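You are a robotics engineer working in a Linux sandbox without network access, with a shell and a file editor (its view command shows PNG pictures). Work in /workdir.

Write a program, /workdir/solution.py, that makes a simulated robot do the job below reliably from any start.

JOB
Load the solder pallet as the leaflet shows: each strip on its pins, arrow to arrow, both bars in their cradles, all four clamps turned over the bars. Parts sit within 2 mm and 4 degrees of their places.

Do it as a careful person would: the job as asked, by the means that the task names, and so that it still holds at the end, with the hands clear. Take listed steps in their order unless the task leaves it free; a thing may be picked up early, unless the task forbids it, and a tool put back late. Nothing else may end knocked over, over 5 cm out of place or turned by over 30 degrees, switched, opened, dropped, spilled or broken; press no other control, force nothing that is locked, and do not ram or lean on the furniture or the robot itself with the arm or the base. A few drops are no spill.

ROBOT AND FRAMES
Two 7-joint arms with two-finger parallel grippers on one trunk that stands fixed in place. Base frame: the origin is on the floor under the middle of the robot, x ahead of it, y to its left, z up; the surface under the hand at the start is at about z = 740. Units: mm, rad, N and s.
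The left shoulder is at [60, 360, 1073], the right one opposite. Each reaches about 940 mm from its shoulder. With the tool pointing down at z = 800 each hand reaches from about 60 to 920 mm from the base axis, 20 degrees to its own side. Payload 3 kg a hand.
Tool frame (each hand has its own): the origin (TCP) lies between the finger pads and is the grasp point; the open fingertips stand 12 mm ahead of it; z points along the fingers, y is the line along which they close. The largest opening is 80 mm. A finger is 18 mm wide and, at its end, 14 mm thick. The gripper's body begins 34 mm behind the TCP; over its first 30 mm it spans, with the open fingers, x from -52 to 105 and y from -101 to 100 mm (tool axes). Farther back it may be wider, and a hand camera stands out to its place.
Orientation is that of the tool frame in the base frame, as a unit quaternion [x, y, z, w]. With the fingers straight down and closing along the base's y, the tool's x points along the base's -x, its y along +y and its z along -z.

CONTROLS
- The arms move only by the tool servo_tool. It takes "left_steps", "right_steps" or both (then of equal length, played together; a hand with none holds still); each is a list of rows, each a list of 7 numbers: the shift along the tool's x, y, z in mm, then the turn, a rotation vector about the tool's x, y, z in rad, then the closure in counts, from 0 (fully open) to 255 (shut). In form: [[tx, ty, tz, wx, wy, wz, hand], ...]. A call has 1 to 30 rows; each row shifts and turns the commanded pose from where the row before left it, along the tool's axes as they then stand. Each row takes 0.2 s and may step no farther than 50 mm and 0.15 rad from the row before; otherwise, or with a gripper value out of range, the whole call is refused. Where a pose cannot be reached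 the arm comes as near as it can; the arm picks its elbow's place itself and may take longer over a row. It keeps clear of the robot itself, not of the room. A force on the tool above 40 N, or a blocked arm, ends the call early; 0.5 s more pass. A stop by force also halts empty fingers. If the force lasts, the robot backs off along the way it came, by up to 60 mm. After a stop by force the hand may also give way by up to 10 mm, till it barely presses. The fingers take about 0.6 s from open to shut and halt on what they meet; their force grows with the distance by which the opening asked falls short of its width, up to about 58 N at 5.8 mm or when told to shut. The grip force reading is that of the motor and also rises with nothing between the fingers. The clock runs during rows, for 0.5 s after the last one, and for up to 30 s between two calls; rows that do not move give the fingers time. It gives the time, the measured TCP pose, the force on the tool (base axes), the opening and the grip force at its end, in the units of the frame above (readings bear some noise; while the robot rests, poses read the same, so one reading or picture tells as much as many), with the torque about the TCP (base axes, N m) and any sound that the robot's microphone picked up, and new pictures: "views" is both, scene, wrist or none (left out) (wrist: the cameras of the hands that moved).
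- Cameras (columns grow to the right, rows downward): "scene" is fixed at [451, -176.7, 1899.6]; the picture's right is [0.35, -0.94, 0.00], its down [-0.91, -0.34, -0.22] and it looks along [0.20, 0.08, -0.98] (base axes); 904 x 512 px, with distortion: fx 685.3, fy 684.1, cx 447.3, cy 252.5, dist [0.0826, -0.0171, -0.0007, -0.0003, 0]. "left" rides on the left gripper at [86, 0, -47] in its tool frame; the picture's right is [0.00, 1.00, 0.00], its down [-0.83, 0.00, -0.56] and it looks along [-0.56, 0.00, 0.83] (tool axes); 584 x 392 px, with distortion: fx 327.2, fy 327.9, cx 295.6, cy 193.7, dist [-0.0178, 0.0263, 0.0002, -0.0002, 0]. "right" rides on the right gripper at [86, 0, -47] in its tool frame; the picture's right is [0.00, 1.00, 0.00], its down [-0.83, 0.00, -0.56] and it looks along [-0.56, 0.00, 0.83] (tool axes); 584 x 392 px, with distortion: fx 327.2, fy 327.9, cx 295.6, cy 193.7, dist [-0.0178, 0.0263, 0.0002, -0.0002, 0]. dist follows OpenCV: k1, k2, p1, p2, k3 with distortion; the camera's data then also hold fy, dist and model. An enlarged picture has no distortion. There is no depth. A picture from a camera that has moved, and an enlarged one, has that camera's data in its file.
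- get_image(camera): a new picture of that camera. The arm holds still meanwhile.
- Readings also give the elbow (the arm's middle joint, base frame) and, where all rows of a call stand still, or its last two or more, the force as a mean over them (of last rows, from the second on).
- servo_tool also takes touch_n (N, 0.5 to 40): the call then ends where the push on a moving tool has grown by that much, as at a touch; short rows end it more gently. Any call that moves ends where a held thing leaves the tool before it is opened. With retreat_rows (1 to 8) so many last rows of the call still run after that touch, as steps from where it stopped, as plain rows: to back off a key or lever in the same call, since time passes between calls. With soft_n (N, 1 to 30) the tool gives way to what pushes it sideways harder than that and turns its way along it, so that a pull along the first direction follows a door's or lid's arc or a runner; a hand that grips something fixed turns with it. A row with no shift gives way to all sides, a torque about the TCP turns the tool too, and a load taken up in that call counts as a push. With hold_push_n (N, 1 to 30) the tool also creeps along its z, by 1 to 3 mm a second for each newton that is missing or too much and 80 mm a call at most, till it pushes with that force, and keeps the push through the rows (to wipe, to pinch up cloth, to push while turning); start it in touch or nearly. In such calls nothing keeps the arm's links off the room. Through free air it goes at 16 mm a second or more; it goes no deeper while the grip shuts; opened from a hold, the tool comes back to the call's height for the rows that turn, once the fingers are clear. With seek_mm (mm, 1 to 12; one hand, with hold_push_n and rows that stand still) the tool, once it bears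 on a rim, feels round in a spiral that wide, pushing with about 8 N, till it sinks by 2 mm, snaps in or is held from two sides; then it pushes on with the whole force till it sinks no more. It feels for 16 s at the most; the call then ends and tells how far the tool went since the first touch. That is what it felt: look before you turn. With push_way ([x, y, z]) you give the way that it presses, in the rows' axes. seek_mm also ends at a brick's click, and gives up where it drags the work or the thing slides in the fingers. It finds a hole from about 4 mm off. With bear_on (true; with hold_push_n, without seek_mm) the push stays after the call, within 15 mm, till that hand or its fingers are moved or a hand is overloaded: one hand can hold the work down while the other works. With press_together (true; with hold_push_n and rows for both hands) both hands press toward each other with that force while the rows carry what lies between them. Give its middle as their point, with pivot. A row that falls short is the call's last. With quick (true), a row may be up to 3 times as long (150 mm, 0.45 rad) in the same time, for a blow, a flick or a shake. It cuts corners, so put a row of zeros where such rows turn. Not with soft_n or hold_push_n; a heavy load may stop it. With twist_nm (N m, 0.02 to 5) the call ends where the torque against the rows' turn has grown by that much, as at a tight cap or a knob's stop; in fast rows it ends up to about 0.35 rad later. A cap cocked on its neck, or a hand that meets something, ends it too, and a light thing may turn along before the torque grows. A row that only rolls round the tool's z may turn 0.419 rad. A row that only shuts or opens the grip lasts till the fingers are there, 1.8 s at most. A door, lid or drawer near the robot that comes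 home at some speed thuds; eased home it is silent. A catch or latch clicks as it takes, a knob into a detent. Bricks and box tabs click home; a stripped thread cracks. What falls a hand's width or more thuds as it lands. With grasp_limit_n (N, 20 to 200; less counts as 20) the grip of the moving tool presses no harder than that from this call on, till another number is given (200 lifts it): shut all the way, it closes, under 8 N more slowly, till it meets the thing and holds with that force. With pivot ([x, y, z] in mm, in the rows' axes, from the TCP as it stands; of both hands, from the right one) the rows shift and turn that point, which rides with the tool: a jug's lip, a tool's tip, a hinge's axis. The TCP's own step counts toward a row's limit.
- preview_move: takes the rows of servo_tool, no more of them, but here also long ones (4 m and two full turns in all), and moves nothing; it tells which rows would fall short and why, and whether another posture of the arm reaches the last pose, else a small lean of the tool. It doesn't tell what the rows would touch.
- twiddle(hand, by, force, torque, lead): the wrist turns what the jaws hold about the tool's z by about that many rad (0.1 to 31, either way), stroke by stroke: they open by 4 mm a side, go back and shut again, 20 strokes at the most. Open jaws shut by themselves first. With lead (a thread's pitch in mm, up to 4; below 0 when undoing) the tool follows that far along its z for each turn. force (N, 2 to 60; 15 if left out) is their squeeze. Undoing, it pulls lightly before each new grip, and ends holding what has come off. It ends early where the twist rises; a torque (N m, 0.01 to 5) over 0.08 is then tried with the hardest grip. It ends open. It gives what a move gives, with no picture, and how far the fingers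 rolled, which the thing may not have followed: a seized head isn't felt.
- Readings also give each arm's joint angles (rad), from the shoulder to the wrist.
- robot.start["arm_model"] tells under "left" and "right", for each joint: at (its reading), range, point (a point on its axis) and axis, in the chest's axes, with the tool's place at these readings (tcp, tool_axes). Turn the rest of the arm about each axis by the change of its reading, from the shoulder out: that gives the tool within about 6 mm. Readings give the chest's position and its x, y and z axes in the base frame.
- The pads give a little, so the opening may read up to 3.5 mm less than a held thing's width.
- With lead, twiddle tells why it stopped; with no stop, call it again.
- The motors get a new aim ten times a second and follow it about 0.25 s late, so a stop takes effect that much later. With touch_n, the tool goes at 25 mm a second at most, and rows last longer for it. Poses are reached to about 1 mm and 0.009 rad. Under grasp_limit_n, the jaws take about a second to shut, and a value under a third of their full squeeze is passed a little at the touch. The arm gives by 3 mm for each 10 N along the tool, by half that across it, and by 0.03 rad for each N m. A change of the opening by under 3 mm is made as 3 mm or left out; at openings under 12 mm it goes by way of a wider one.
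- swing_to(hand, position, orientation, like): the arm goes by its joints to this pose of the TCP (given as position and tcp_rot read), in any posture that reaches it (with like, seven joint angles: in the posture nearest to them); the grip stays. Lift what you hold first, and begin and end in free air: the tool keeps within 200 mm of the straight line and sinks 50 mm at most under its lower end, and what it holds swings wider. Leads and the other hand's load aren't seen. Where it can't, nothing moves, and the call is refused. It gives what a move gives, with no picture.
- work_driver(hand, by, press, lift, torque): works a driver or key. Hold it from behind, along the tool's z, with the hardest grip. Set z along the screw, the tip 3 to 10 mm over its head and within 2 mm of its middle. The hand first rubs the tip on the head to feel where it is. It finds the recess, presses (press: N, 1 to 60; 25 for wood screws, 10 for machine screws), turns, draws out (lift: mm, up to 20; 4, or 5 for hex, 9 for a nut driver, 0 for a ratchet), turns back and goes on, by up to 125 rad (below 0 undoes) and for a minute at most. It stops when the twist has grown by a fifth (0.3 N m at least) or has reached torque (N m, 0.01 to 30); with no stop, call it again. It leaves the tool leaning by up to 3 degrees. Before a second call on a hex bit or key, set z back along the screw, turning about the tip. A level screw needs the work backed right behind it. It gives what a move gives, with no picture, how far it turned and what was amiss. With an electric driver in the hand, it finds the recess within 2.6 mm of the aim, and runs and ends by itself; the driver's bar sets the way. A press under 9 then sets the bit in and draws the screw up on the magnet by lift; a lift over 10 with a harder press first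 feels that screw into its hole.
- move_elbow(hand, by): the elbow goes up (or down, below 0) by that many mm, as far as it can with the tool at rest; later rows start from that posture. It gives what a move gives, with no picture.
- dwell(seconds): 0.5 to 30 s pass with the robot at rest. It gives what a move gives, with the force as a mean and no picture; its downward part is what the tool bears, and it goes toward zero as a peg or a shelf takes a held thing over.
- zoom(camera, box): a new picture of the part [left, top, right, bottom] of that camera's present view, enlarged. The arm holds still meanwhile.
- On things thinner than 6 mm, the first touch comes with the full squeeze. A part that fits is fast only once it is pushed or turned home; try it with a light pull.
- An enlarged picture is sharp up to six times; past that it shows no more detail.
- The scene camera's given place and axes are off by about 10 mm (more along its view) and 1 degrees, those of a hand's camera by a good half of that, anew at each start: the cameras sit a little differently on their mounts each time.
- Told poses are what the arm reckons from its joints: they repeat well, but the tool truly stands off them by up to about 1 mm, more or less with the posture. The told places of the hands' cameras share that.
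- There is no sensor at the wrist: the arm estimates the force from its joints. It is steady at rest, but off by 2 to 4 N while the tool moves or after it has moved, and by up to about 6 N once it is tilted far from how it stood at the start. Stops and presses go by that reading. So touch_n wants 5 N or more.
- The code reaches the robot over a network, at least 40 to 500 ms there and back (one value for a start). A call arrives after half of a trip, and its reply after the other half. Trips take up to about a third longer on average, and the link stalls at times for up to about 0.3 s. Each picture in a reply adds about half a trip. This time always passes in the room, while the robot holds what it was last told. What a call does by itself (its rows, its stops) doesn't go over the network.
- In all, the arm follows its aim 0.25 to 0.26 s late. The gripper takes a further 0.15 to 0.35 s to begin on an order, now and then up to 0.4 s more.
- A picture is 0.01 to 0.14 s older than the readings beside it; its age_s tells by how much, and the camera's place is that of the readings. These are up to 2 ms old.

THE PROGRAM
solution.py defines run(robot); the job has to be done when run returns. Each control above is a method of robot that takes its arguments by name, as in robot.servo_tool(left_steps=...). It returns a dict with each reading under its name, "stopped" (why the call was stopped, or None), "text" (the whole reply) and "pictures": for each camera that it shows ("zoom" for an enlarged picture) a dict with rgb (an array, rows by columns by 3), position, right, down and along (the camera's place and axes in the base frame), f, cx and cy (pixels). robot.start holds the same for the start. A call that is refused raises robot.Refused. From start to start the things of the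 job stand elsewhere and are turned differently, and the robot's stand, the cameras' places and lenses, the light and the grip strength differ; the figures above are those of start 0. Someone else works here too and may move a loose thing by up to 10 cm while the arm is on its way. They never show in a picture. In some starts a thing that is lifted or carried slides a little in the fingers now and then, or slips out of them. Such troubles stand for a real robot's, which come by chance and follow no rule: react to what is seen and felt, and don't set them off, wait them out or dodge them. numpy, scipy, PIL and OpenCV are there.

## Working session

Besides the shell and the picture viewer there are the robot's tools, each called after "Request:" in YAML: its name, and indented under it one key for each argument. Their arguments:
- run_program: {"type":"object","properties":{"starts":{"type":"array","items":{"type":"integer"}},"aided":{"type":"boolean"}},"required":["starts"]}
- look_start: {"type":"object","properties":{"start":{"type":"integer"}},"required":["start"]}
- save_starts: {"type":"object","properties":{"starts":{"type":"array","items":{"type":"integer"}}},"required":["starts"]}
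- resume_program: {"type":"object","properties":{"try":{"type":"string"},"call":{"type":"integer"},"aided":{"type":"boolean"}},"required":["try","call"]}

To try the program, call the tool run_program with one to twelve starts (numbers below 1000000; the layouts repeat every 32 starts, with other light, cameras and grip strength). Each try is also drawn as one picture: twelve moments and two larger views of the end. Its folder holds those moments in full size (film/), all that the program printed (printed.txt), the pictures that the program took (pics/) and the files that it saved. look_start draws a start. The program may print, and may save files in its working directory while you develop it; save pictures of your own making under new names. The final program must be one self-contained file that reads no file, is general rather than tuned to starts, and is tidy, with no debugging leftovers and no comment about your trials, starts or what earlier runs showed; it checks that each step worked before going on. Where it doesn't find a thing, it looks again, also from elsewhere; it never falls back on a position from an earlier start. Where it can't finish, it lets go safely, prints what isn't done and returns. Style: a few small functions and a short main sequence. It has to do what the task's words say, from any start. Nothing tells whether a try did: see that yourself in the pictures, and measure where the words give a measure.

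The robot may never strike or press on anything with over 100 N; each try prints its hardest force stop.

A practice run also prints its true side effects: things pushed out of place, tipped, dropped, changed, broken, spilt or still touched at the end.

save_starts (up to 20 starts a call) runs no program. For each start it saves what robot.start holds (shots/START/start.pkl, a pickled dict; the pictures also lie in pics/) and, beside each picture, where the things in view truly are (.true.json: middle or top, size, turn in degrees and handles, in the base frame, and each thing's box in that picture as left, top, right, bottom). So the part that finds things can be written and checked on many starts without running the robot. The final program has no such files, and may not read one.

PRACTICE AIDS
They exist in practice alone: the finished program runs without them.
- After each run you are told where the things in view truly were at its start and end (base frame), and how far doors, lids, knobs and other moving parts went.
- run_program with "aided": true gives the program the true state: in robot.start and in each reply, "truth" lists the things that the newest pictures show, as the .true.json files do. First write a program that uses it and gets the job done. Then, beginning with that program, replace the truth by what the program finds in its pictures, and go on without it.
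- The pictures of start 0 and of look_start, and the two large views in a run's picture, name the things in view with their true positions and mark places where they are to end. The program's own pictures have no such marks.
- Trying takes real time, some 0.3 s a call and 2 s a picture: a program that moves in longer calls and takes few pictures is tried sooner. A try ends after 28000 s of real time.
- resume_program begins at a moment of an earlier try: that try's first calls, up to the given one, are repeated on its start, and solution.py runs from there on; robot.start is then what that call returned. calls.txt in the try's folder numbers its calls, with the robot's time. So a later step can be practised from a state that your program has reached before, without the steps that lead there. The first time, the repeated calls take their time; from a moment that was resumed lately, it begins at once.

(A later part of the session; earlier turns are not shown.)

```bash
cd /workdir; cat src/1_*.py src/2_*.py src/3_*.py
```

```text
"""Load the solder pallet: blue strips, green strips, the two bars, then the four clamps.

Poses are 4 x 4 matrices in the base frame (mm). A thing's own frame has its origin under its
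middle, level with its foot, and x along its length, towards its arrow where it has one.
"""
from collections import Counter
from contextlib import suppress
from dataclasses import dataclass, replace
from functools import cache
from itertools import chain, islice, product

import cv2
import numpy as np
from numpy.linalg import inv, norm
from scipy.optimize import least_squares
from scipy.spatial.transform import Rotation

TABLE = 740.0
DEG = np.pi / 180


# ---------------------------------------------------------------- frames

def frame(x=0, y=0, z=0, rx=0, ry=0, rz=0):
    pose = np.eye(4)
    pose[:3, :3] = Rotation.from_rotvec([rx, ry, rz]).as_matrix()
    pose[:3, 3] = x, y, z
    return pose


def unframe(pose):
    return np.r_[pose[:3, 3], Rotation.from_matrix(pose[:3, :3]).as_rotvec()]


def apply(pose, points):
    return np.asarray(points, float) @ pose[:3, :3].T + pose[:3, 3]


def heading(pose):
    return np.arctan2(pose[1, 0], pose[0, 0])


def wrap(angle):
    return (angle + np.pi) % (2 * np.pi) - np.pi


def apart(one, other):
    return norm((one - other)[:2, 3])


def raised(pose, height):
    return frame(z=height) @ pose


def level_pose(pose, z):
    return frame(pose[0, 3], pose[1, 3], z, rz=heading(pose))


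DOWN = frame(ry=np.pi)
HALF_TURN = frame(rz=np.pi)
EITHER_WAY = (np.eye(4), HALF_TURN)


# ---------------------------------------------------------------- the things of the job

DARK, WHITE, YELLOW, BLUE, GREEN, GREY, SHINY = range(7)


@dataclass(eq=False)
class Model:
    """Edge rows: point, normal away from the shade, depth of the wall below, shade, fine or not.

    Grips: cost, the span between the fingers, the frame of their tips; the usual grip is the first.
    Rolls: the angles about its length, in degrees, at which it may lean.
    Squeeze: how much narrower than the span it may turn out between the fingers.
    Pins: boxes that are in the fingers' way but hide nothing from the camera.
    An overturned part has a model of its own, in whose frame the upright model lies at righted.
    """
    name: str
    shade: int
    edges: np.ndarray
    boxes: list
    grips: list = ()
    rolls: tuple = (20,)
    squeeze: float = 0
    bevel: float = 0
    cutouts: list = ()
    pins: list = ()
    righted: np.ndarray = None

    @property
    def is_bar(self):
        return self.name == "bar"


@dataclass(eq=False)
class Part:
    model: Model
    pose: np.ndarray

    def covers(self, pose):
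        return (abs(apply(inv(self.pose), pose[:3, 3])[:2]) < self.model.boxes[0][1, :2] + 8).all()


def box(x, y, half_x, half_y, low, high):
    return np.array([[x - half_x, y - half_y, low], [x + half_x, y + half_y, high]], float)


def corners(block):
    return np.array(list(product(*block.T)))


def underside(block, pitch):
    xs, ys = (np.linspace(low, high, int((high - low) / pitch) + 2) for low, high in block.T[:2])
    return np.array(list(product(xs, ys, block[:1, 2])))


def footprint(model, margin):
    return underside(box(0, 0, *(model.boxes[0][1, :2] + margin), 0, 0), 10)


def polygon(points, z, shade, step, wall=0, fine=False, hollow=False):
    points, rows = np.array(points, float), []
    for start, end in zip(points, np.roll(points, -1, 0)):
        length = norm(end - start)
        normal = np.array([end[1] - start[1], start[0] - end[0]]) / length * (-1 if hollow else 1)
        count = max(1, round(length / step))
        rows += [[*(start + (end - start) * (i + 0.5) / count), z, *normal, wall, shade, fine]
                 for i in range(count)]
    return rows


def rim(block, shade, step, **kind):
    (x0, y0, _), (x1, y1, z) = block
    return polygon([(x0, y0), (x1, y0), (x1, y1), (x0, y1)], z, shade, step, **kind)


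def ring(x, y, z, radius, shade, count, hollow=False):
    ways = [np.array([np.cos(a), np.sin(a)]) for a in np.arange(count) * 2 * np.pi / count]
    return [[*(way * radius + (x, y)), z, *(-way if hollow else way), 0, shade, True] for way in ways]


def grips_across(span, levels, shifts):
    return [(abs(shift - shifts[0]) / 12 + 10 * levels.index(level), span, frame(-shift, 0, level))
            for level, shift in product(levels, shifts)]


ROWS, COLUMNS = (60, -60), (58, 0, -58)
PLATE, CRADLE_FLOOR = 12.0, 19.0
HOLES = ((-42, 0), (42, -9))
BOARD, SOCKETS = box(0, 0, 46, 17, 9.2, 10.5), box(0, 0, 35.5, 10.8, 10.5, 16)
BAR_FOOT, BAR_RIB = box(0, 0, 106, 6.8, 0, 4.9), box(0, 0, 75, 6.8, 4.9, 18.9)
WING = box(0, 0, 13.5, 3.2, 28, 45.5)
CLAMPS = [(x, side) for side in (-1, 1) for x in ROWS]
CLAMP_Y = 119


def pallet_model():
    plate = box(0, 0, 121.8, 137.7, 0, PLATE)
    edges, windows, pins = rim(plate, DARK, 12, wall=PLATE), [], []
    for x, y in product(ROWS, COLUMNS):
        windows.append(box(x, y, 38.1, 27.1, 0, PLATE))
        edges += rim(windows[-1], DARK, 18, wall=PLATE, hollow=True)
        edges += polygon([(x + 47.7, y + 0.7), (x + 53.5, y + 6), (x + 47.7, y + 11.3)],
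                         PLATE, WHITE, 3, fine=True)
        for dx, dy in HOLES:
            edges += ring(x + dx, y + dy, PLATE, 3.5, YELLOW, 12)
            pins.append(box(x + dx, y + dy, 1.5, 1.5, PLATE, 17.5))
    wings = [box(x, side * CLAMP_Y, 14, 14, PLATE, WING[1, 2]) for x, side in CLAMPS]
    tongues = [box(x + 10, side * CLAMP_Y, 17, 6, PLATE, WING[0, 2]) for x, side in CLAMPS]
    cradles = [box(x, side * 99, 12, 11, PLATE, 24) for x, side in CLAMPS]
    return Model("pallet", DARK, np.array(edges), [plate] + wings + tongues + cradles, cutouts=windows, pins=pins)


def strip_model(name, shade):
    edges = rim(BOARD, shade, 3, wall=1.3)
    for x, y in product((np.arange(10) - 4.5) * 7.3, (7.2, -7.2)):
        edges += rim(box(x, y, 1.6, 2.25, 12, 16), WHITE, 3.5, fine=True, hollow=True)
    grips = grips_across(21.6, (10.6, 13.2), (0, -12, 12, -24, 24)) + [(8, 71, frame(z=10.6, rz=90 * DEG))]
    return Model(name, shade, np.array(edges), [BOARD, SOCKETS], grips, rolls=(20, 45, 66))


def bar_model():
    edges = rim(BAR_RIB, GREY, 3) + [e for e in rim(BAR_FOOT, GREY, 3) if abs(e[0]) > 78]
    edges += [[end * block[1, 0], y, z, end, 0, 0, SHINY, True]
              for block in (BAR_FOOT, BAR_RIB) for z in block[:, 2] for end in (1, -1) for y in range(-5, 6)]
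    grips = grips_across(13.6, (6, 13.2), (36, 46, 56))
    return Model("bar", GREY, np.array(edges), [BAR_FOOT, BAR_RIB], grips, bevel=0.45)


def pins_up(strip):
    board = box(0, 0, 46, 17, 5.5, 6.8)
    edges = rim(board, strip.shade, 3, wall=1.3)
    for x, y in HOLES:
        edges += ring(x, -y, 6.8, 1.6, strip.shade, 20, hollow=True)
    return replace(strip, edges=np.array(edges), boxes=[board], grips=grips_across(34, (2, 4), (24, 12)),
                   rolls=(20,), pins=[box(0, 0, 34, 14, 6.8, 16)], righted=frame(z=16, rx=np.pi))


def on_its_side(bar):
    half = [(106, -9.45), (106, -4.55), (75, -4.55), (75, 9.45)]
    edges = polygon(half + [(-x, y) for x, y in half[::-1]], 13.6, GREY, 3)
    edges += [[end * x, y, 13.6, end, 0, 0, SHINY, True] for end in (1, -1)
              for x, ys in ((106, np.arange(-8.5, -5, 0.5)), (75, range(-3, 9))) for y in ys]
    return replace(bar, edges=np.array(edges), boxes=[box(0, 0, x, 9.45, 0, 13.6) for x in (106, 75)],
                   grips=grips_across(18.9, (3, 8), (60, 50)), righted=frame(0, -9.45, 6.8, rx=-90 * DEG))


PALLET, BAR = pallet_model(), bar_model()
BLUE_STRIP, GREEN_STRIP = strip_model("blue strip", BLUE), strip_model("green strip", GREEN)
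UPRIGHT = {model.name: model for model in (BLUE_STRIP, GREEN_STRIP, BAR)}
OVERTURNED = {BLUE_STRIP: pins_up(BLUE_STRIP), GREEN_STRIP: pins_up(GREEN_STRIP), BAR: on_its_side(BAR)}
LEANING_BAR = replace(BAR, boxes=[box(0, 0, 106, 11.5, 0, 21)], grips=grips_across(23, (5, 9), (36, 46, 56, 20)),
                      squeeze=10)

# Where each part belongs, in the pallet's frame and in the leaflet's order.
STRIP_SEATS = [Part(model, frame(x, y, PLATE - BOARD[0, 2]))
               for model, x in zip((BLUE_STRIP, GREEN_STRIP), ROWS) for y in COLUMNS]
SEATS = STRIP_SEATS + [Part(BAR, frame(x, 0, CRADLE_FLOOR, rz=90 * DEG)) for x in ROWS]

# ---------------------------------------------------------------- seeing

class View:
    """A hand camera's picture, with the camera's corrected pose and white balance."""

    def __init__(self, picture, tool, width, mount, gains):
        self.lens, self.tool = picture, tool
        self.told = np.eye(4)
        self.told[:3] = np.c_[picture["right"], picture["down"], picture["along"], picture["position"]]
        self.pose = self.told @ frame(*mount)
        self.rgb = cv2.GaussianBlur(picture["rgb"].astype(np.float32), (0, 0), 0.7) * np.float32(gains)
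        red, green, blue = cv2.split(self.rgb)
        self.shades = [-(red + green) / 2, self.rgb.min(2), (red + green) / 2 - blue, blue - red, green - red,
                       self.rgb.min(2) - 1.5 * np.ptp(self.rgb, 2), blue]
        self.open = np.pad(np.ones_like(red[2:-2, 2:-2]), 2)
        for side, block in product((1, -1), (box(0, 7.5, 11, 8.5, -9, 13), box(0, 16, 12, 17, -36, -5))):
            finger = self.pixels(apply(tool, (corners(block) + [0, width / 2, 0]) * [1, side, 1]))
            cv2.fillConvexPoly(self.open, cv2.convexHull(np.int32(finger)), 0)

    def pixels(self, points, pose=None):
        local = apply(inv(self.pose if pose is None else pose), points)
        depth = np.maximum(local[..., 2], 1)
        x, y = np.clip(local[..., 0] / depth, -2, 2), np.clip(local[..., 1] / depth, -2, 2)
        k1, k2, p1, p2 = self.lens["dist"][:4]
        r2 = x * x + y * y
        swell = 1 + k1 * r2 + k2 * r2 * r2
        x, y = (x * swell + 2 * p1 * x * y + p2 * (r2 + 2 * x * x),
                y * swell + 2 * p2 * x * y + p1 * (r2 + 2 * y * y))
        return np.stack([self.lens["f"] * x + self.lens["cx"], self.lens["fy"] * y + self.lens["cy"]], -1)

    def scale(self, points):
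        """Pixels to the millimetre at these points."""
        return self.lens["f"] / norm(points - self.pose[:3, 3], axis=-1)

    def silhouette(self, pose, *blocks):
        mask = np.zeros_like(self.open)
        for block in blocks:
            cv2.fillConvexPoly(mask, cv2.convexHull(np.int32(16 * self.pixels(apply(pose, corners(block))))), 1, shift=4)
        return mask * self.open > 0

    def sees(self, points, blockers=()):
        """Which points are in the picture and hidden by neither a finger nor a (pose, box)."""
        seen = sample(self.open, self.pixels(points)[None])[0] > 0.99
        for pose, block in blockers:
            start = apply(inv(pose), points)
            ray = apply(inv(pose), self.pose[:3, 3]) - start
            hits = (block[:, None] + [[[0.2]], [[-0.2]]] - start) / np.where(abs(ray) < 1e-9, 1e-9, ray)
            seen &= np.maximum(hits.min(0).max(1), 0) > hits.max(0).min(1)
        return seen


def sample(image, pixels):
    pixels = np.float32(pixels)
    return cv2.remap(image, pixels[..., 0], pixels[..., 1], cv2.INTER_LINEAR)


def facing(view, pose, edges):
    return ((apply(inv(pose), view.pose[:3, 3]) - edges[:, :3])[:, :2] * edges[:, 3:5]).sum(1) > 0


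def match_edges(view, model, pose, span, blockers=()):
    """For each model edge in sight: its row, the best edge pixel within span, its normal, its step."""
    edges = model.edges[(model.edges[:, 7] == 0) | (span <= 4)].copy()
    edges[:, 2] -= facing(view, pose, edges) * edges[:, 5]
    own = [(pose, block) for block in model.boxes[bool(model.cutouts):]]
    edges = edges[view.sees(apply(pose, edges[:, :3]), own + list(blockers))]
    if len(edges) < 8:
        return None
    outward = np.c_[edges[:, 3:5], np.zeros(len(edges))]
    here, out, along = (view.pixels(apply(pose, edges[:, :3] + step))
                        for step in (0, outward, np.cross(outward, [0, 0, 1])))
    normal = (along - here)[:, ::-1] * [1, -1]
    normal *= (np.sign((normal * (out - here)).sum(1)) / norm(normal, axis=1))[:, None]
    offsets = np.arange(-span - 1.5, span + 1.6, 0.5)
    line = here[:, None] + offsets[:, None] * normal[:, None]
    profile = np.choose(edges[:, 6:7].astype(int), [sample(shade, line) for shade in view.shades])
    drop = (profile[:, :-4] - profile[:, 4:]) * (sample(view.open, line[:, :-4]) * sample(view.open, line[:, 4:]))
    drop = np.where(edges[:, 6:7] == SHINY, abs(drop), drop)
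    offsets, rows = offsets[2:-2], np.arange(len(edges))
    best = (drop * (1 - 0.4 * (offsets / span) ** 2))[:, 1:-1].argmax(1) + 1
    before, peak, after = (drop[rows, best + i] for i in (-1, 0, 1))
    shift = np.clip((after - before) / np.maximum(4 * peak - 2 * before - 2 * after, 1e-3), -1, 1)
    return edges, here + (offsets[best] + shift / 2)[:, None] * normal, normal, peak


def misses(view, matches, pose, camera=None):
    edges, found, normal, step = matches
    return ((view.pixels(apply(pose, edges[:, :3]), camera) - found) * normal).sum(1) * (step > 5)


FLAT = (1e3, 1e3, 1e-3, 1e-5, 1e-5, 10)
LEVEL = (1e3, 1e3, 0.5, 1e-3, 1e-3, 10)
LOOSE = (1e3, 1e3, 10, 0.05, 0.05, 10)
ASKEW = (1e3, 1e3, 10, 0.2, 0.2, 10)
SLID = (20, 1, 5, 1e-5, 1e-5, 1e-5)
SWUNG = (20, 1, 5, 0.005, 0.2, 0.02)


@dataclass
class Fit:
    """A fitted pose, the shares of the outline and of the fine marks in sight that agree with it,
    the summed contrast of the agreeing edges, and the matches of the agreeing marks."""
    pose: np.ndarray
    outline: float = 0
    detail: float = 0
    evidence: float = 0
    marks: tuple = ((),)

    @property
    def quality(self):
        return self.outline + self.detail

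    @property
    def rank(self):
        """For choosing among fits. The outline counts most, as clutter can pass for fine marks."""
        return self.outline ** 4 * (0.5 + self.detail)


def align(view, model, pose, give=FLAT, spans=(8, 5, 3, 2), blockers=()):
    """Fit the model's edges to the picture. give is how freely each of the six axes may change."""
    start, change = pose, np.zeros(6)
    for span in spans:
        matches = match_edges(view, model, pose, span, blockers)
        if matches is None:
            return Fit(pose)
        fine = matches[0][:, 7] > 0

        def errors(change):
            miss = misses(view, matches, start @ frame(*change))
            damping = np.sqrt(np.hypot(1, miss / (0.2 * span)) + abs(miss) / span) * (2 - fine)
            return np.r_[miss / damping, change / give]

        change = least_squares(errors, change, method="lm", x_scale=(1, 1, 1, 0.02, 0.02, 0.02), xtol=1e-4).x
        pose = start @ frame(*change)
    scale = view.scale(apply(pose, matches[0][:, :3]))
    tolerance = np.clip(0.4 * scale, 1.2, 1.8) + model.bevel * scale * ~fine
    agree = (abs(misses(view, matches, pose)) < tolerance) & (matches[3] > 5)
    shares = [agree[kind].sum() / max(kind.sum(), 20) for kind in (~fine, fine)]
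    return Fit(pose, *shares, matches[3][agree].sum(), tuple(m[agree & fine] for m in matches))


def support(view, model, pose):
    """How well the picture's edges lie at the model's fine marks."""
    matches = match_edges(view, model, pose, 1.5)
    if matches is None:
        return 0
    return (np.clip(matches[3], 0, 25) * matches[0][:, 7] / np.hypot(1, misses(view, matches, pose))).sum()


def lengthwise(view, model, pose, reach):
    """The pose, shifted along the part to where its cross edges show best."""
    return max((pose @ frame(x) for x in np.arange(-reach, reach, 0.5)), key=lambda p: support(view, model, p))


def level_grid(xs, ys, z):
    return np.stack(np.broadcast_arrays(xs[:, None], ys, z), -1)


def top_view(view, points):
    """The picture's colours at a level grid of points, and which of them it shows."""
    pixels, ray = view.pixels(points), view.pose[:3, 3] - points
    steep = norm(ray[..., :2], axis=2) < 1.7 * ray[..., 2]
    return sample(view.rgb, pixels), steep & (sample(view.open, pixels) > 0.99)


def table_like(rgb, table):
    tint = np.log((rgb + 3) / table)
    return (np.ptp(tint, axis=-1) < 0.15) & (tint[..., 1] > -1)


def table_colour(view, table):
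    """The table's colour as bright as this picture shows it."""
    bare = view.rgb[table_like(view.rgb, table)]
    return np.median(bare, 0) if len(bare) > 5000 else table


def likeness(rgb, shade, table):
    """From 0 to 1, how much each pixel looks like a thing of this shade rather than the table."""
    red, green, blue = np.moveaxis(rgb + 3, -1, 0)
    light = (red + green) / (table[0] + table[1])
    if shade == DARK:
        return np.clip((0.75 - light) / 0.2, 0, 1)
    if shade == GREY:
        warmth = np.log((red + green) / (2 * blue)) / np.log((table[0] + table[1]) / (2 * table[2]))
        return np.clip((0.8 - abs(warmth)) / 0.35, 0, 1) * np.clip((light - 0.5) / 0.15, 0, 1)
    excess = blue - (red + green) / 2 if shade == BLUE else green - np.maximum(red, blue)
    level = 0.16 if shade == BLUE else 0.06
    mask = np.float32(np.clip(excess / table.mean() / level - 0.5, 0, 1))
    return cv2.morphologyEx(mask, cv2.MORPH_CLOSE, cv2.getStructuringElement(cv2.MORPH_ELLIPSE, (7, 7)))


def candidates(view, model, table, middle, radius, count, ignored=()):
    """Rough poses on the table where the model's outline matches the top view, but for the ignored masks."""
    block, pitch = model.boxes[0], 4 if model is PALLET else 2
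    reach = pitch * int((norm(block[1, :2]) + 12) / pitch)
    z = TABLE + (12 if model is BAR else block[1, 2])
    steps = np.arange(-radius - reach, radius + reach + 0.1, pitch)
    points = level_grid(middle[0] + steps, middle[1] + steps, z)
    rgb, valid = top_view(view, points)
    look = np.float32((2 * likeness(rgb, model.shade, table) - 1) * valid)
    for mask in ignored:
        look[sample(np.float32(mask), view.pixels(points)) > 0] = -0.4
    steps = np.arange(-reach, reach + 0.1, pitch)
    grid = level_grid(steps, steps, 0)
    angles, scores = np.arange(0, 180, 4 if model is BAR else 6) * DEG, []
    for angle in angles:
        local = apply(frame(rz=-angle), grid)[..., :2]

        def within(area, margin=0):
            return ((local > area[0, :2] - margin) & (local < area[1, :2] + margin)).all(-1)

        inside = within(block) & ~np.any([within(c) for c in model.cutouts], axis=0)
        around = within(block, 12) & ~inside & (within(block) | ~within(block, 4))
        stencil = np.float32(inside / inside.sum() - around / around.sum()) / 2
        scores.append(cv2.matchTemplate(look, stencil, cv2.TM_CCORR))
    best, turn, edge = np.max(scores, 0), np.argmax(scores, 0), reach // pitch
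    poses = []
    while len(poses) < count and best.max() > 0.3:
        row, column = np.unravel_index(best.argmax(), best.shape)
        poses.append(frame(*points[row + edge, column + edge, :2], TABLE, rz=angles[turn[row, column]]))
        taken = cv2.boxPoints(((float(column), float(row)), (3.2 * block[1, 1] / pitch + 6, 3 * block[1, 0] / pitch),
                               -angles[turn[row, column]] / DEG))
        cv2.fillConvexPoly(best, np.int32(taken), 0)
    return poses


def arrow_lead(view, pose):
    """Above 0 if a strip's white arrow is at the pose's +x end, below 0 if it is at the other."""
    patch = np.array([(x, y, BOARD[1, 2]) for x in (39.5, 40.5, 41.5) for y in (4.5, 6, 7.5)])
    lead = 0
    for end, sign in ((pose, 1), (pose @ HALF_TURN, -1)):
        arrow, bare = apply(end, patch), apply(end, patch * [1, 0, 1] + [1.5, 13.5, 0])
        sockets = [(end, SOCKETS + [[-1.5, -1, 0], [1.5, 1, 0.5]])]
        seen = view.sees(arrow, sockets) & view.sees(bare, sockets)
        if seen.sum() >= 3:
            white, plain = (sample(view.shades[WHITE], view.pixels(p[seen])[None]).mean() for p in (arrow, bare))
            lead += sign * (white - plain - 30)
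    return lead


def find_pallet(view, middle, radius, guesses=()):
    """The pallet's best fit anywhere near middle, with height and tilt left loose, or None."""
    table = np.percentile(view.rgb.reshape(-1, 3), 70, axis=0)
    fits = [align(view, PALLET, rough @ turn, LOOSE, (16, 10, 6, 3, 2))
            for rough in [*candidates(view, PALLET, table, middle, radius, 2), *guesses] for turn in EITHER_WAY]
    fits = [fit for fit in fits if fit.outline > 0.4 and fit.detail > 0.3 and len(fit.marks[0]) >= 25]
    return max(fits, key=lambda fit: fit.marks[3].sum(), default=None)


def lies_free(view, part, table):
    """Whether the table shows along both sides of the part, as it does not for a print on the leaflet."""
    edges, table = part.model.edges[part.model.edges[:, 7] == 0], table_colour(view, table)
    points = edges[:, :3] + np.c_[5 * edges[:, 3:5], -edges[:, 2] * facing(view, part.pose, edges)]
    points = apply(part.pose, points)
    bare, seen = table_like(sample(view.rgb, view.pixels(points)[None])[0], table), view.sees(points)
    return all((bare & side).sum() > 0.6 * side.sum() + 2 for side in (seen & (edges[:, 4] == y) for y in (1, -1)))


def on_pallet(pallet, part):
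    points = apply(inv(pallet) @ part.pose, footprint(part.model, -3))
    return (abs(points[:, :2]) < PALLET.boxes[0][1, :2]).all(1).any()


def fit_from(view, model, starts, give):
    """The best fit from any of these starts that leaves the part lying on something."""
    spans = (max(8 * view.scale(starts[0][:3, 3]), 6), 5, 3, 2)
    fits = [align(view, model, start, give, spans) for start in starts]
    steepest = (max(model.rolls) + 12) * DEG
    fit = max((fit for fit in fits if fit.pose[2, 2] > np.cos(steepest) and -4 < fit.pose[2, 3] - TABLE < 50),
              key=lambda fit: fit.rank, default=Fit(starts[0]))
    if fit.outline < 0.3:
        return fit
    if model.is_bar:
        starts = [lengthwise(view, model, fit.pose @ frame(x), 10) for x in range(-60, 61, 20)]
        return max((align(view, model, start, give, (3, 2)) for start in starts), key=lambda fit: fit.rank)
    return align(view, model, fit.pose, give, spans) if fit.outline < 0.9 else fit


def fit_flat(view, part, pallet):
    rough = level_pose(part.pose, pallet[2, 3])
    return Fit(rough) if on_pallet(pallet, part) else fit_from(view, part.model, [rough], FLAT)


def fit_askew(view, part, pallet):
    """Fit a part that may lie on something or lean against it, but cannot reach into the table."""
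    model, rough = part.model, level_pose(part.pose, pallet[2, 3])
    ray = view.pose[:3, 3] - apply(rough, [0, 0, 10])
    pitch = 12 / model.boxes[0][1, 0]
    tilts = [(0, 0), (0, pitch), (0, -pitch)] + [(side * roll * DEG, 0) for roll in model.rolls for side in (1, -1)]
    starts = [frame(*ray / ray[2] * height) @ rough @ frame(0, 0, 10, *tilt) @ frame(z=-10)
              for height in (4, 16, 28)[:2 + model.is_bar] for tilt in tilts]
    fit = fit_from(view, model, [part.pose, *starts], ASKEW)
    ends = apply(fit.pose, corners(model.boxes[0]) * [1, 0, 1])
    sunk = max(pallet[2, 3] - ends[:, 2].min(), 0)
    return replace(fit, pose=frame(*ray / ray[2] * sunk) @ fit.pose)


def fit_part(view, model, rough, pallet):
    """(merit, part) for what lies about there; the merit is 0 if it cannot be told for such a part."""
    scale = view.scale(rough[:3, 3])
    close = scale > 1.2
    postures = [Part(model, rough)]
    if close or model.is_bar:
        postures += [Part(OVERTURNED[model], rough @ turn) for turn in EITHER_WAY]
    for method in (fit_flat, fit_askew) if close else (fit_flat,):
        fit, posture = max(((method(view, part, pallet), part.model) for part in postures),
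                           key=lambda option: option[0].rank)
        if fit.outline > 0.92 and fit.detail > (0.4 if model.is_bar else 0.8):
            break
    least_outline, least_detail = (0.87, 0.35) if model.is_bar else (0.78, 0.6) if close else (0.6, 0)
    if fit.outline < least_outline or fit.detail < least_detail:
        return 0, Part(model, rough)
    merit = fit.rank * scale * view.sees(apply(fit.pose, posture.edges[:, :3])).mean()
    roll = np.arctan2(*fit.pose[2, 1:3])
    if model.is_bar and abs(roll) > 18 * DEG:
        return merit, Part(LEANING_BAR, fit.pose @ frame(z=posture.boxes[1][1, 2] / 2, rx=-roll) @ frame(z=-10.5))
    backwards = posture in (BLUE_STRIP, GREEN_STRIP) and arrow_lead(view, fit.pose) < 0
    return merit, Part(posture, fit.pose @ HALF_TURN if backwards else fit.pose)


def find_held(view, model, expected):
    """The pose of the part in the fingers, which may have slid or swung there, or None."""
    if model.is_bar:
        starts = [lengthwise(view, model, expected @ frame(z=-z), 8) for z in range(8)]
        fit = align(view, model, max(starts, key=lambda start: support(view, model, start)), SLID, (3, 2))
        slide = apply(inv(expected), fit.pose[:3, 3])
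        return expected @ frame(*slide * (abs(slide) > (1.5, 0, 1.5))) if fit.quality > 0.9 else None
    starts = [view.tool @ frame(x=slide, ry=swing * DEG) @ inv(view.tool) @ expected
              for slide, swing in product((0, -6, 6), (0, -12, 12))]
    fits = [align(view, model, start, SWUNG, (20, 10, 4, 2)) for start in starts]
    fits += [align(view, model, expected @ frame(z=z), SWUNG, (4, 3, 2)) for z in (0, -2, -4)]
    best = max(fits, key=lambda fit: fit.evidence)
    return best.pose if best.outline > 0.6 else None
```

```bash
cd /workdir; cat src/4_*.py src/5_*.py
```

```text
# ---------------------------------------------------------------- one arm

UPPER_ARM, FOREARM, WRIST_OFFSET, WRIST_LENGTH = 326.6, 392.8, 88, 207
MAX_STRETCH, MAX_ROLL = 712, 150 * DEG
PLAY = 8.5
CAMERA = frame(86, 0, -47, ry=-34.2 * DEG)
# Points on the gripper's body and camera that come nearest to things, in the tool frame.
HAND = np.vstack([underside(box(0, 0, 33, 102, -34, 0), 14), underside(box(85, 0, 12, 16, -37, 0), 12),
                  corners(box(27, 0, 79, 16, -100, -55)), corners(box(0, 0, 33, 102, -100, -60))])


def fingers(opening):
    right = np.vstack([underside(box(0, 7.5, 9, 7.5, 12, 0), 8), underside(box(0, 20, 10, 6, -8, 0), 10)])
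    right[:, 1] += opening / 2
    return np.vstack([right, right * [1, -1, 1]])


class Arm:
    """Moves one hand along straight lines. aim is the commanded pose, pose the measured one."""

    def __init__(self, robot, hand):
        self.robot, self.hand, self.side = robot, hand, 1 if hand == "left" else -1
        self.shoulder = np.add(robot.start["chest position"], robot.start["arm_model"][hand]["point"][0])
        self.porch, self.rest = (frame(380, self.side * y, 1050) @ DOWN for y in (230, 430))
        self.mount, self.gains, self.table = np.zeros(6), np.ones(3), None
        self.read(robot.start)
        self.aim, self.opening = self.pose, 80
        self.held, self.grasp, self.span = None, None, None

    def read(self, reply):
        turn = Rotation.from_quat(reply[self.hand + "_tcp_rot"]).as_rotvec()
        self.pose = frame(*reply[self.hand + "_position"], *turn)
        self.width, self.joints = reply[self.hand + "_width"], reply[self.hand + "_joint angles"]
        self.force = np.array(reply[self.hand + "_force"])

    def look(self):
        picture = self.robot.get_image(camera=self.hand)["pictures"][self.hand]
        return View(picture, self.pose, self.width, self.mount, self.gains)

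    def bearing(self, pose):
        return np.arctan2(pose[1, 3] - self.shoulder[1], pose[0, 3] - self.shoulder[0])

    def split(self, pose):
        """Place, lean and yaw of a tool pose; the yaw is the one within the last joint's range."""
        axis = np.cross([0, 0, -1], pose[:3, 2])
        lean = axis * np.arctan2(norm(axis), -pose[2, 2]) / max(norm(axis), 1e-9)
        middle = self.bearing(pose) - self.side * 45 * DEG
        return np.r_[pose[:3, 3], lean[:2], middle + wrap(heading(frame(0, 0, 0, *-lean) @ pose @ DOWN) - middle)]

    def stretch(self, pose):
        """How far from the shoulder the wrist has to be."""
        reach = pose[:3, 3] - WRIST_LENGTH * pose[:3, 2] - self.shoulder
        along = reach @ pose[:3, 2]
        return np.hypot(np.sqrt(reach @ reach - along ** 2) - WRIST_OFFSET, along)

    def reaches(self, pose, slack=0):
        stretch, bearing = self.stretch(pose), self.bearing(pose)
        outward = max(pose[0, 2] * np.cos(bearing) + pose[1, 2] * np.sin(bearing), 0)
        return (260 + 500 * outward - slack < stretch < MAX_STRETCH + slack and self.side * pose[1, 3] > -260 - slack
                and abs(self.split(pose)[5] - bearing + self.side * 45 * DEG) < MAX_ROLL + slack * DEG)

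    def shape(self):
        """The low points of the hand and of what it holds, in the tool frame."""
        points = [HAND, fingers(max(self.width, self.opening))]
        if self.held is not None:
            points.append(apply(inv(self.grasp), footprint(self.held, 0)))
        return np.vstack(points)

    def path(self, stops, step):
        poses = [stops[0]]
        for start, end in zip(stops, stops[1:]):
            start, end = self.split(start), self.split(end)
            count = int(max(norm((end - start)[:3]) / step, norm((end - start)[3:]) / 0.12)) + 1
            poses += [frame(*q[:5]) @ frame(rz=q[5]) @ DOWN for q in np.linspace(start, end, count + 1)[1:]]
        return poses

    def move(self, *stops, step=45, opening=None, **options):
        """Go through the stops; False if the arm was stopped or ended far from the last one."""
        self.opening = self.opening if opening is None else opening
        poses = self.path([self.aim, *stops, stops[-1]], step)
        rows = [[*map(float, unframe(inv(a) @ b)), 255 * (1 - self.opening / 80)] for a, b in zip(poses, poses[1:])]
        for first in range(0, len(rows), 30):
            reply = self.robot.servo_tool(**{self.hand + "_steps": rows[first:first + 30]}, **options)
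            self.read(reply)
            if reply["stopped"]:
                break
        miss = unframe(inv(stops[-1]) @ self.pose)
        arrived = not reply["stopped"] and norm(miss[:3]) < 7 and norm(miss[3:]) < 5 * DEG
        self.aim = stops[-1] if arrived else self.pose
        return arrived

    def resting(self):
        return apart(self.pose, self.rest) < 30

    def unwind(self):
        """At rest, bring the elbow back over the shoulder; it drifts round as the hand goes to and fro."""
        turn = Rotation.from_matrix(self.rest[:3, :3]).as_quat()
        with suppress(self.robot.Refused):
            self.read(self.robot.swing_to(hand=self.hand, position=self.rest[:3, 3].tolist(), orientation=turn.tolist(),
                                          like=[0, -0.7, 0, 2.8, 0, 1.1, 0]))
            self.aim = self.pose

    def approach(self, goal, *heights):
        """Sink in stages to just over the goal, taking up the arm's own error at each."""
        for height in heights:
            self.aim = self.pose
            if not self.move(raised(goal, height), step=10, touch_n=18):
                return

    def jaws(self, opening):
        self.opening = opening
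        self.read(self.robot.servo_tool(**{self.hand + "_steps": [[0, 0, 0, 0, 0, 0, 255 * (1 - opening / 80)]]}))

    def lower(self, goal, step, force=10):
        """Go down gently; returns how far above the goal the hand has ended."""
        self.aim = self.pose
        self.move(raised(goal, self.pose[2, 3] - goal[2, 3] - step), goal, step=step, touch_n=force)
        return self.pose[2, 3] - goal[2, 3]

    def rise(self, height):
        self.move(raised(self.aim, height), step=12)

    def grip(self, model, grasp, span):
        """Shut the fingers on a part; grasp is the tool's pose in its frame. Opens again after a miss."""
        self.jaws(0)
        self.held, self.grasp, self.span = model, grasp, span
        if not self.has_part():
            self.jaws(span + PLAY)

    def let_go(self, play):
        self.jaws(min(self.span + play, 80))
        self.held = None

    def has_part(self):
        if self.held is not None and not -1.5 < self.span - self.width < 3.5 + self.held.squeeze:
            self.held = None
        return self.held is not None


# ---------------------------------------------------------------- the bench and the way over it

# From the pallet's middle: how far the free room extends sideways and backwards, and the lane in front.
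BENCH_HALF_WIDTH, BENCH_DEPTH, LANE = 640, 285, -170
CELL = 3
CELLS = level_grid(np.arange(150, 1300, CELL), np.arange(-1000, 800, CELL), TABLE)


class Unfinished(Exception):
    """The job cannot be carried on."""


def cell_of(points):
    index = np.rint((points[..., :2] - CELLS[0, 0, :2]) / CELL).astype(int)
    return np.clip(index, 0, np.array(CELLS.shape[:2]) - 1)


def lookup(layer, points):
    return layer[tuple(cell_of(points).T)]


def paint(layer, pose, block, margin):
    """Raise the layer to the box's top, over its footprint and a margin around it."""
    points = apply(pose, corners(block + [[-margin, -margin, 0], [margin, margin, 0]]))
    mask = cv2.fillConvexPoly(np.zeros(layer.shape, np.uint8), cv2.convexHull(np.int32(cell_of(points)[:, ::-1])), 1)
    np.maximum(layer, points[:, 2].max(), out=layer, where=mask > 0)


def clearance(heights, pose, points):
    points = apply(pose, points)
    return (points[:, 2] - lookup(heights, points)).min()


class Bench:
    """What is known of the table: the pallet's pose, the loose parts, the filled seats and the shut clamps.

    Snags are the tool poses at which a grip has failed since a part was last lifted.
    """

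    def __init__(self, robot):
        self.arms = [Arm(robot, "right"), Arm(robot, "left")]
        self.pallet, self.loose, self.filled, self.shut = None, [], set(), set()
        self.snags = []
        self.seen, self.bare = np.zeros((2, *CELLS.shape[:2]), bool)
        self.backdrop = np.full(CELLS.shape[:2], TABLE)

    def missing(self):
        """The kinds of part that are needed and not known to lie anywhere."""
        needed = Counter(seat.model for seat in SEATS if seat not in self.filled)
        return list(needed - Counter(UPRIGHT[part.model.name] for part in self.loose))

    def lacks(self, part):
        return UPRIGHT[part.model.name] in self.missing() and not any(known.covers(part.pose) for known in self.loose)

    def note(self, sightings):
        """Take the best of the (merit, part) sightings for the missing parts."""
        for merit, part in sorted(sightings, key=lambda sighting: -sighting[0]):
            if merit and self.lacks(part):
                self.loose.append(part)

    def loaded(self, without=None):
        return [(self.pallet @ seat.pose, block) for seat in self.filled if seat is not without
                for block in seat.model.boxes]

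    def solids(self, without=None):
        return self.loaded() + [(part.pose, block) for part in [Part(PALLET, self.pallet), *self.loose]
                                if part is not without for block in chain(part.model.boxes, part.model.pins)]

    def heights(self, without=None, margin=3):
        """The top of everything but one part, for each cell. Anything may stand beside the bench."""
        layer = self.backdrop.copy()
        if self.pallet is not None:
            layer[abs(CELLS[..., 1] - self.pallet[1, 3]) > BENCH_HALF_WIDTH] = TABLE + 600
            for pose, block in self.solids(without):
                paint(layer, pose, block, margin)
        return layer


def routes(bench, arm, goal):
    """Stops on ways to the goal, best first. A part goes low, so that it cannot fall far, and round the clamps."""
    start, shape = arm.porch if arm.resting() else arm.aim, arm.shape()

    def above(pose, level, pull=0):
        inward = frame(rz=arm.bearing(pose))[:2, 0] * -min(pull, max(arm.stretch(pose) - 450, 0))
        return frame(*inward, max(TABLE + level - apply(pose, shape)[:, 2].min(), 0)) @ pose

    if arm.held is not None and apart(start, goal) > 40:
        gates = [frame(min(bench.pallet[0, 3] + LANE - pose[0, 3], 0)) @ pose for pose in (start, goal)]
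        for detour in ([], gates[1:], gates):
            if all(map(arm.reaches, detour)):
                yield [above(pose, 28) for pose in (start, *detour, goal)]
    for level, pull in product((62, 120, 200), (0, 80, 160, 240)):
        yield [above(start, level), above(start, level, pull), above(goal, level, pull), above(goal, level)]


def travel(bench, arm, goal, opening=None):
    """Go up, over everything and down to the goal. The other arm, and a twisted one, first go to rest."""
    for each in bench.arms if goal is not arm.rest else ():
        if abs(each.joints[0]) > 1.3 or each is not arm and not each.resting():
            travel(bench, each, each.rest)
    arm.opening = arm.opening if opening is None else opening
    heights, shape = bench.heights(), arm.shape()
    for stops in routes(bench, arm, arm.porch if goal is arm.rest else goal):
        if all(arm.stretch(pose) < MAX_STRETCH + 5 and clearance(heights, pose, shape) > 5
               for pose in arm.path(stops, 20)[1:-1]):
            break
    arrived = arm.move(*stops, goal, step=45 if arm.held is None else 35)
    if goal is arm.rest:
        arm.unwind()
    return arrived


def vantage(bench, arm, target, height, turn=0, pitch=10):
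    """A pose from which the camera faces the target from this height, near this turn and pitch."""
    heights = bench.heights()
    choices = product(range(-180, 181, 15), range(-35, 31, 5), (0, 60, 120))
    for t, p, back in sorted(choices, key=lambda c: abs(c[0] - turn) + 3 * abs(c[1] - pitch) + 2 * c[2]):
        bearing = frame(rz=arm.bearing(target))
        pose = bearing @ frame(rz=t * DEG) @ DOWN @ frame(ry=p * DEG)
        camera = pose @ CAMERA
        pose[:3, 3] = target[:3, 3] + camera[:3, 2] * height / camera[2, 2] - camera[:3, 3] - back * bearing[:3, 0]
        if arm.reaches(pose, -8) and clearance(heights, pose, np.vstack([HAND, fingers(80)])) > 25:
            return pose
    return None


def look_at(bench, arm, target, height, turn=0, pitch=10):
    pose = vantage(bench, arm, target, height, turn, pitch)
    if pose is not None:
        travel(bench, arm, pose, opening=80)
    return arm.look()


def free_arm(bench, pose):
    return min(bench.arms, key=lambda arm: (arm.held is not None, norm(pose[:2, 3] - arm.shoulder[:2])))


# ---------------------------------------------------------------- looking around

def search_pallet(bench):
    """Look for the pallet where it was last seen, then all over the table."""
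    places = [frame(x, y, TABLE) for x in (680, 520) for y in (-150, 200, -450)]
    for place in ([] if bench.pallet is None else [bench.pallet]) + places:
        view = look_at(bench, free_arm(bench, place), place, 380)
        fit = find_pallet(view, place[:2, 3], 320)
        if fit:
            bench.pallet = level_pose(fit.pose, TABLE if bench.pallet is None else bench.pallet[2, 3])
            return view
    raise Unfinished("the pallet was not found")


def track_pallet(bench, view, blockers=()):
    """The pallet's pose as this picture shows it and its strips, or None if it is not where it was."""
    strips = [seat.model.edges + np.pad(seat.pose[:3, 3], (0, 5)) for seat in bench.filled if seat.model is not BAR]
    model = replace(PALLET, edges=np.vstack([PALLET.edges, *strips]))
    fits = [align(view, model, bench.pallet, LEVEL, spans, bench.loaded() + list(blockers))
            for spans in ((4, 3, 2), (12, 6, 3, 2))]
    fit = max(fits, key=lambda fit: fit.evidence)
    if fit.detail < 0.5 or fit.quality < 1.0:
        return None
    bench.pallet = level_pose(fit.pose, bench.pallet[2, 3])
    return fit.pose


def is_at(model, pose, goal, tolerance):
    points = corners(model.boxes[0])
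    miss = apply(pose, points) - apply(goal, points)
    return norm(miss[:, :2], axis=1).max() < tolerance and abs(miss[:, 2]).max() < tolerance + 1.2


def is_seated(bench, view, pallet, seat):
    """Whether the picture shows a part of the right kind lying in this seat."""
    goal = pallet @ seat.pose
    fit = align(view, seat.model, goal, FLAT if seat.model is BAR else ASKEW, (4, 3, 2), bench.loaded(without=seat))
    return fit.outline > 0.6 and fit.detail > 0.4 and is_at(seat.model, fit.pose, goal, 1.8)


def check_seats(bench):
    """Look at each row of the pallet, twice if a part seems to be gone, and note the filled seats."""
    search_pallet(bench)
    for row in ROWS:
        seats, seated = [seat for seat in SEATS[::-1] if seat.pose[0, 3] == row], set()
        for turn in (0, 60):
            place = bench.pallet @ frame(row)
            arm = free_arm(bench, place)
            view = look_at(bench, arm, place, 190, turn * arm.side, pitch=20)
            pallet = track_pallet(bench, view)
            for seat in seats if pallet is not None else ():
                if is_seated(bench, view, pallet, seat):
                    seated.add(seat)
                    bench.filled.add(seat)
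            gone = bench.filled.intersection(seats) - seated
            if pallet is not None and not gone:
                break
        if pallet is not None:
            bench.filled -= gone


def calibrate(bench, arm):
    """Find the camera's true mount and white balance from several views of the empty pallet."""
    for _ in range(3):
        sights = []
        for height, turn, pitch in ((230, 0, 25), (200, 75 * arm.side, 10), (170, 0, -10),
                                    (200, -70 * arm.side, 10), (230, -150 * arm.side, 20), (170, -20 * arm.side, 10)):
            view = look_at(bench, arm, bench.pallet, height, turn, pitch)
            fit = find_pallet(view, bench.pallet[:2, 3], 140, [bench.pallet])
            if fit:
                sights.append((view, fit.marks, fit.pose))
        sights = [sight for sight in sights if apart(sight[2], sights[-1][2]) < 30]
        if len(sights) >= 4 and fit_mount(bench, arm, sights) < 1.0:
            view = sights[0][0]
            plate, table = (np.median(sample(view.rgb, view.pixels(apply(sights[0][2], [points])))[0], 0)
                            for points in ([(x, y, PLATE) for x in (-25, 0, 25) for y in (-120, -100, 100, 120)],
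                                           [(x + dx, y, 0) for x in ROWS for dx in (-12, 0) for y in COLUMNS]))
            arm.gains = plate.mean() / plate
            arm.table = table * arm.gains
            return
        search_pallet(bench)
    raise Unfinished(f"the {arm.hand} camera could not be calibrated")


def fit_mount(bench, arm, sights):
    """Fit the mount and the pallet's pose to the views' marks; returns the error in pixels."""
    start = level_pose(sights[-1][2], bench.pallet[2, 3])
    give = np.array([10, 10, 15, 0.03, 0.03, 0.03, 1e3, 1e3, 0.5, 0.002, 0.002, 10])

    def errors(x):
        return np.concatenate([misses(view, marks, start @ frame(*x[6:]), view.told @ frame(*x[:6])) * 0.3
                               for view, marks, _ in sights] + [x / give])

    fit = least_squares(errors, np.zeros(12), x_scale=give.clip(0, 1))
    error = fit.fun[:-12].std() / 0.3
    if error < 1.0:
        pallet = start @ frame(*fit.x[6:])
        arm.mount, bench.pallet = fit.x[:6], level_pose(pallet, pallet[2, 3])
    return error


def loose_parts(bench, arm, view, model, place, radius, guesses=()):
    """(merit, part) for all that looks like this kind of part, near the place and not in a filled seat."""
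    seats = [view.silhouette(bench.pallet @ seat.pose, *model.boxes) for seat in bench.filled if seat.model is model]

    def seated(part):
        shape = view.silhouette(part.pose, *part.model.boxes)
        return any((shape & seat).sum() > 0.7 * shape.sum() for seat in seats)

    roughs = candidates(view, model, table_colour(view, arm.table), place[:2, 3], radius, 6, seats) + list(guesses)
    fits = [fit_part(view, model, rough, bench.pallet) for rough in roughs if not seated(Part(model, rough))]
    return [(merit, part) for merit, part in fits if not seated(part)]


def in_the_open(bench, part):
    """Whether mostly table or pallet surrounds the part, as it does not for a print on the leaflet."""
    half = part.model.boxes[0][1, :2]
    around = footprint(part.model, 28)
    around = apply(level_pose(part.pose, TABLE), around[(abs(around[:, :2]) > half + 12).any(1)])
    over_pallet = (abs(apply(inv(bench.pallet), around)[:, :2]) < PALLET.boxes[0][1, :2] + 5).all(1)
    return (lookup(bench.bare, around) | over_pallet).mean() > 0.65


def sweep(bench, views):
    """Look over the table from above. Notes the parts that lie free; returns all that may be a part."""
    sightings = []
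    for x, y, height in views:
        arm, place = bench.arms[y > 0], bench.pallet @ frame(x, y)
        view = look_at(bench, arm, place, height)
        rgb, valid = top_view(view, CELLS)
        bench.seen |= valid
        bench.bare |= (valid & table_like(rgb, table_colour(view, arm.table))
                       & (CELLS[..., 0] < bench.pallet[0, 3] + BENCH_DEPTH))
        sightings += [(merit * lies_free(view, part, arm.table), part) for model in bench.missing()
                      for merit, part in loose_parts(bench, arm, view, model, place, 380)]
    bench.note(sightings)
    map_backdrop(bench)
    return [part for _, part in sightings]


def inspect(bench, suspects, turn):
    """Look from close by at what may be a missing part that has fallen on the pallet, against something or over."""
    visited = []
    for part in sorted(suspects, key=lambda part: apart(part.pose, bench.pallet)):
        if (bench.lacks(part) and in_the_open(bench, part)
                and not any(other.model is part.model and apart(other.pose, part.pose) < 30 for other in visited)):
            visited.append(part)
            arm = free_arm(bench, part.pose)
            view = look_at(bench, arm, part.pose, 180, turn * arm.side, pitch=20)
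            sightings = loose_parts(bench, arm, view, UPRIGHT[part.model.name], part.pose, 130, [part.pose])
            bench.note([sighting for sighting in sightings if in_the_open(bench, sighting[1])])
            map_backdrop(bench)


def survey(bench):
    """Find the loose parts, the bare table and what stands behind the pallet; look harder while one is missing."""
    check_seats(bench)
    bench.loose, bench.seen[:], bench.bare[:] = [], False, False
    wide = [(0, y, 400) for y in (-350, -120, 120, 350)]
    near = [(x, y, 300) for y in (440, 240, 50, -50, -240, -440) for x in (-130, 130)]
    for views, turn in ((wide, 0), (near, 70)):
        inspect(bench, sweep(bench, views), turn)
        if not bench.missing():
            return


def map_backdrop(bench):
    """Take whatever is behind the pallet, and neither table nor part, to rise like the leaflet."""
    known = np.zeros(CELLS.shape[:2])
    for pose, block in bench.solids():
        paint(known, pose, block, 14)
    behind = CELLS[..., 0] > bench.pallet[0, 3] + 125
    standing = np.uint8(bench.seen & ~bench.bare & behind & (known == 0))
    standing = cv2.morphologyEx(standing, cv2.MORPH_OPEN, np.ones((9, 9)))
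    depth = np.maximum.accumulate(cv2.dilate(standing, np.ones((1, 7))), 0).cumsum(0) * CELL
    bench.backdrop = TABLE + np.minimum(2.0 * depth, 280)
```

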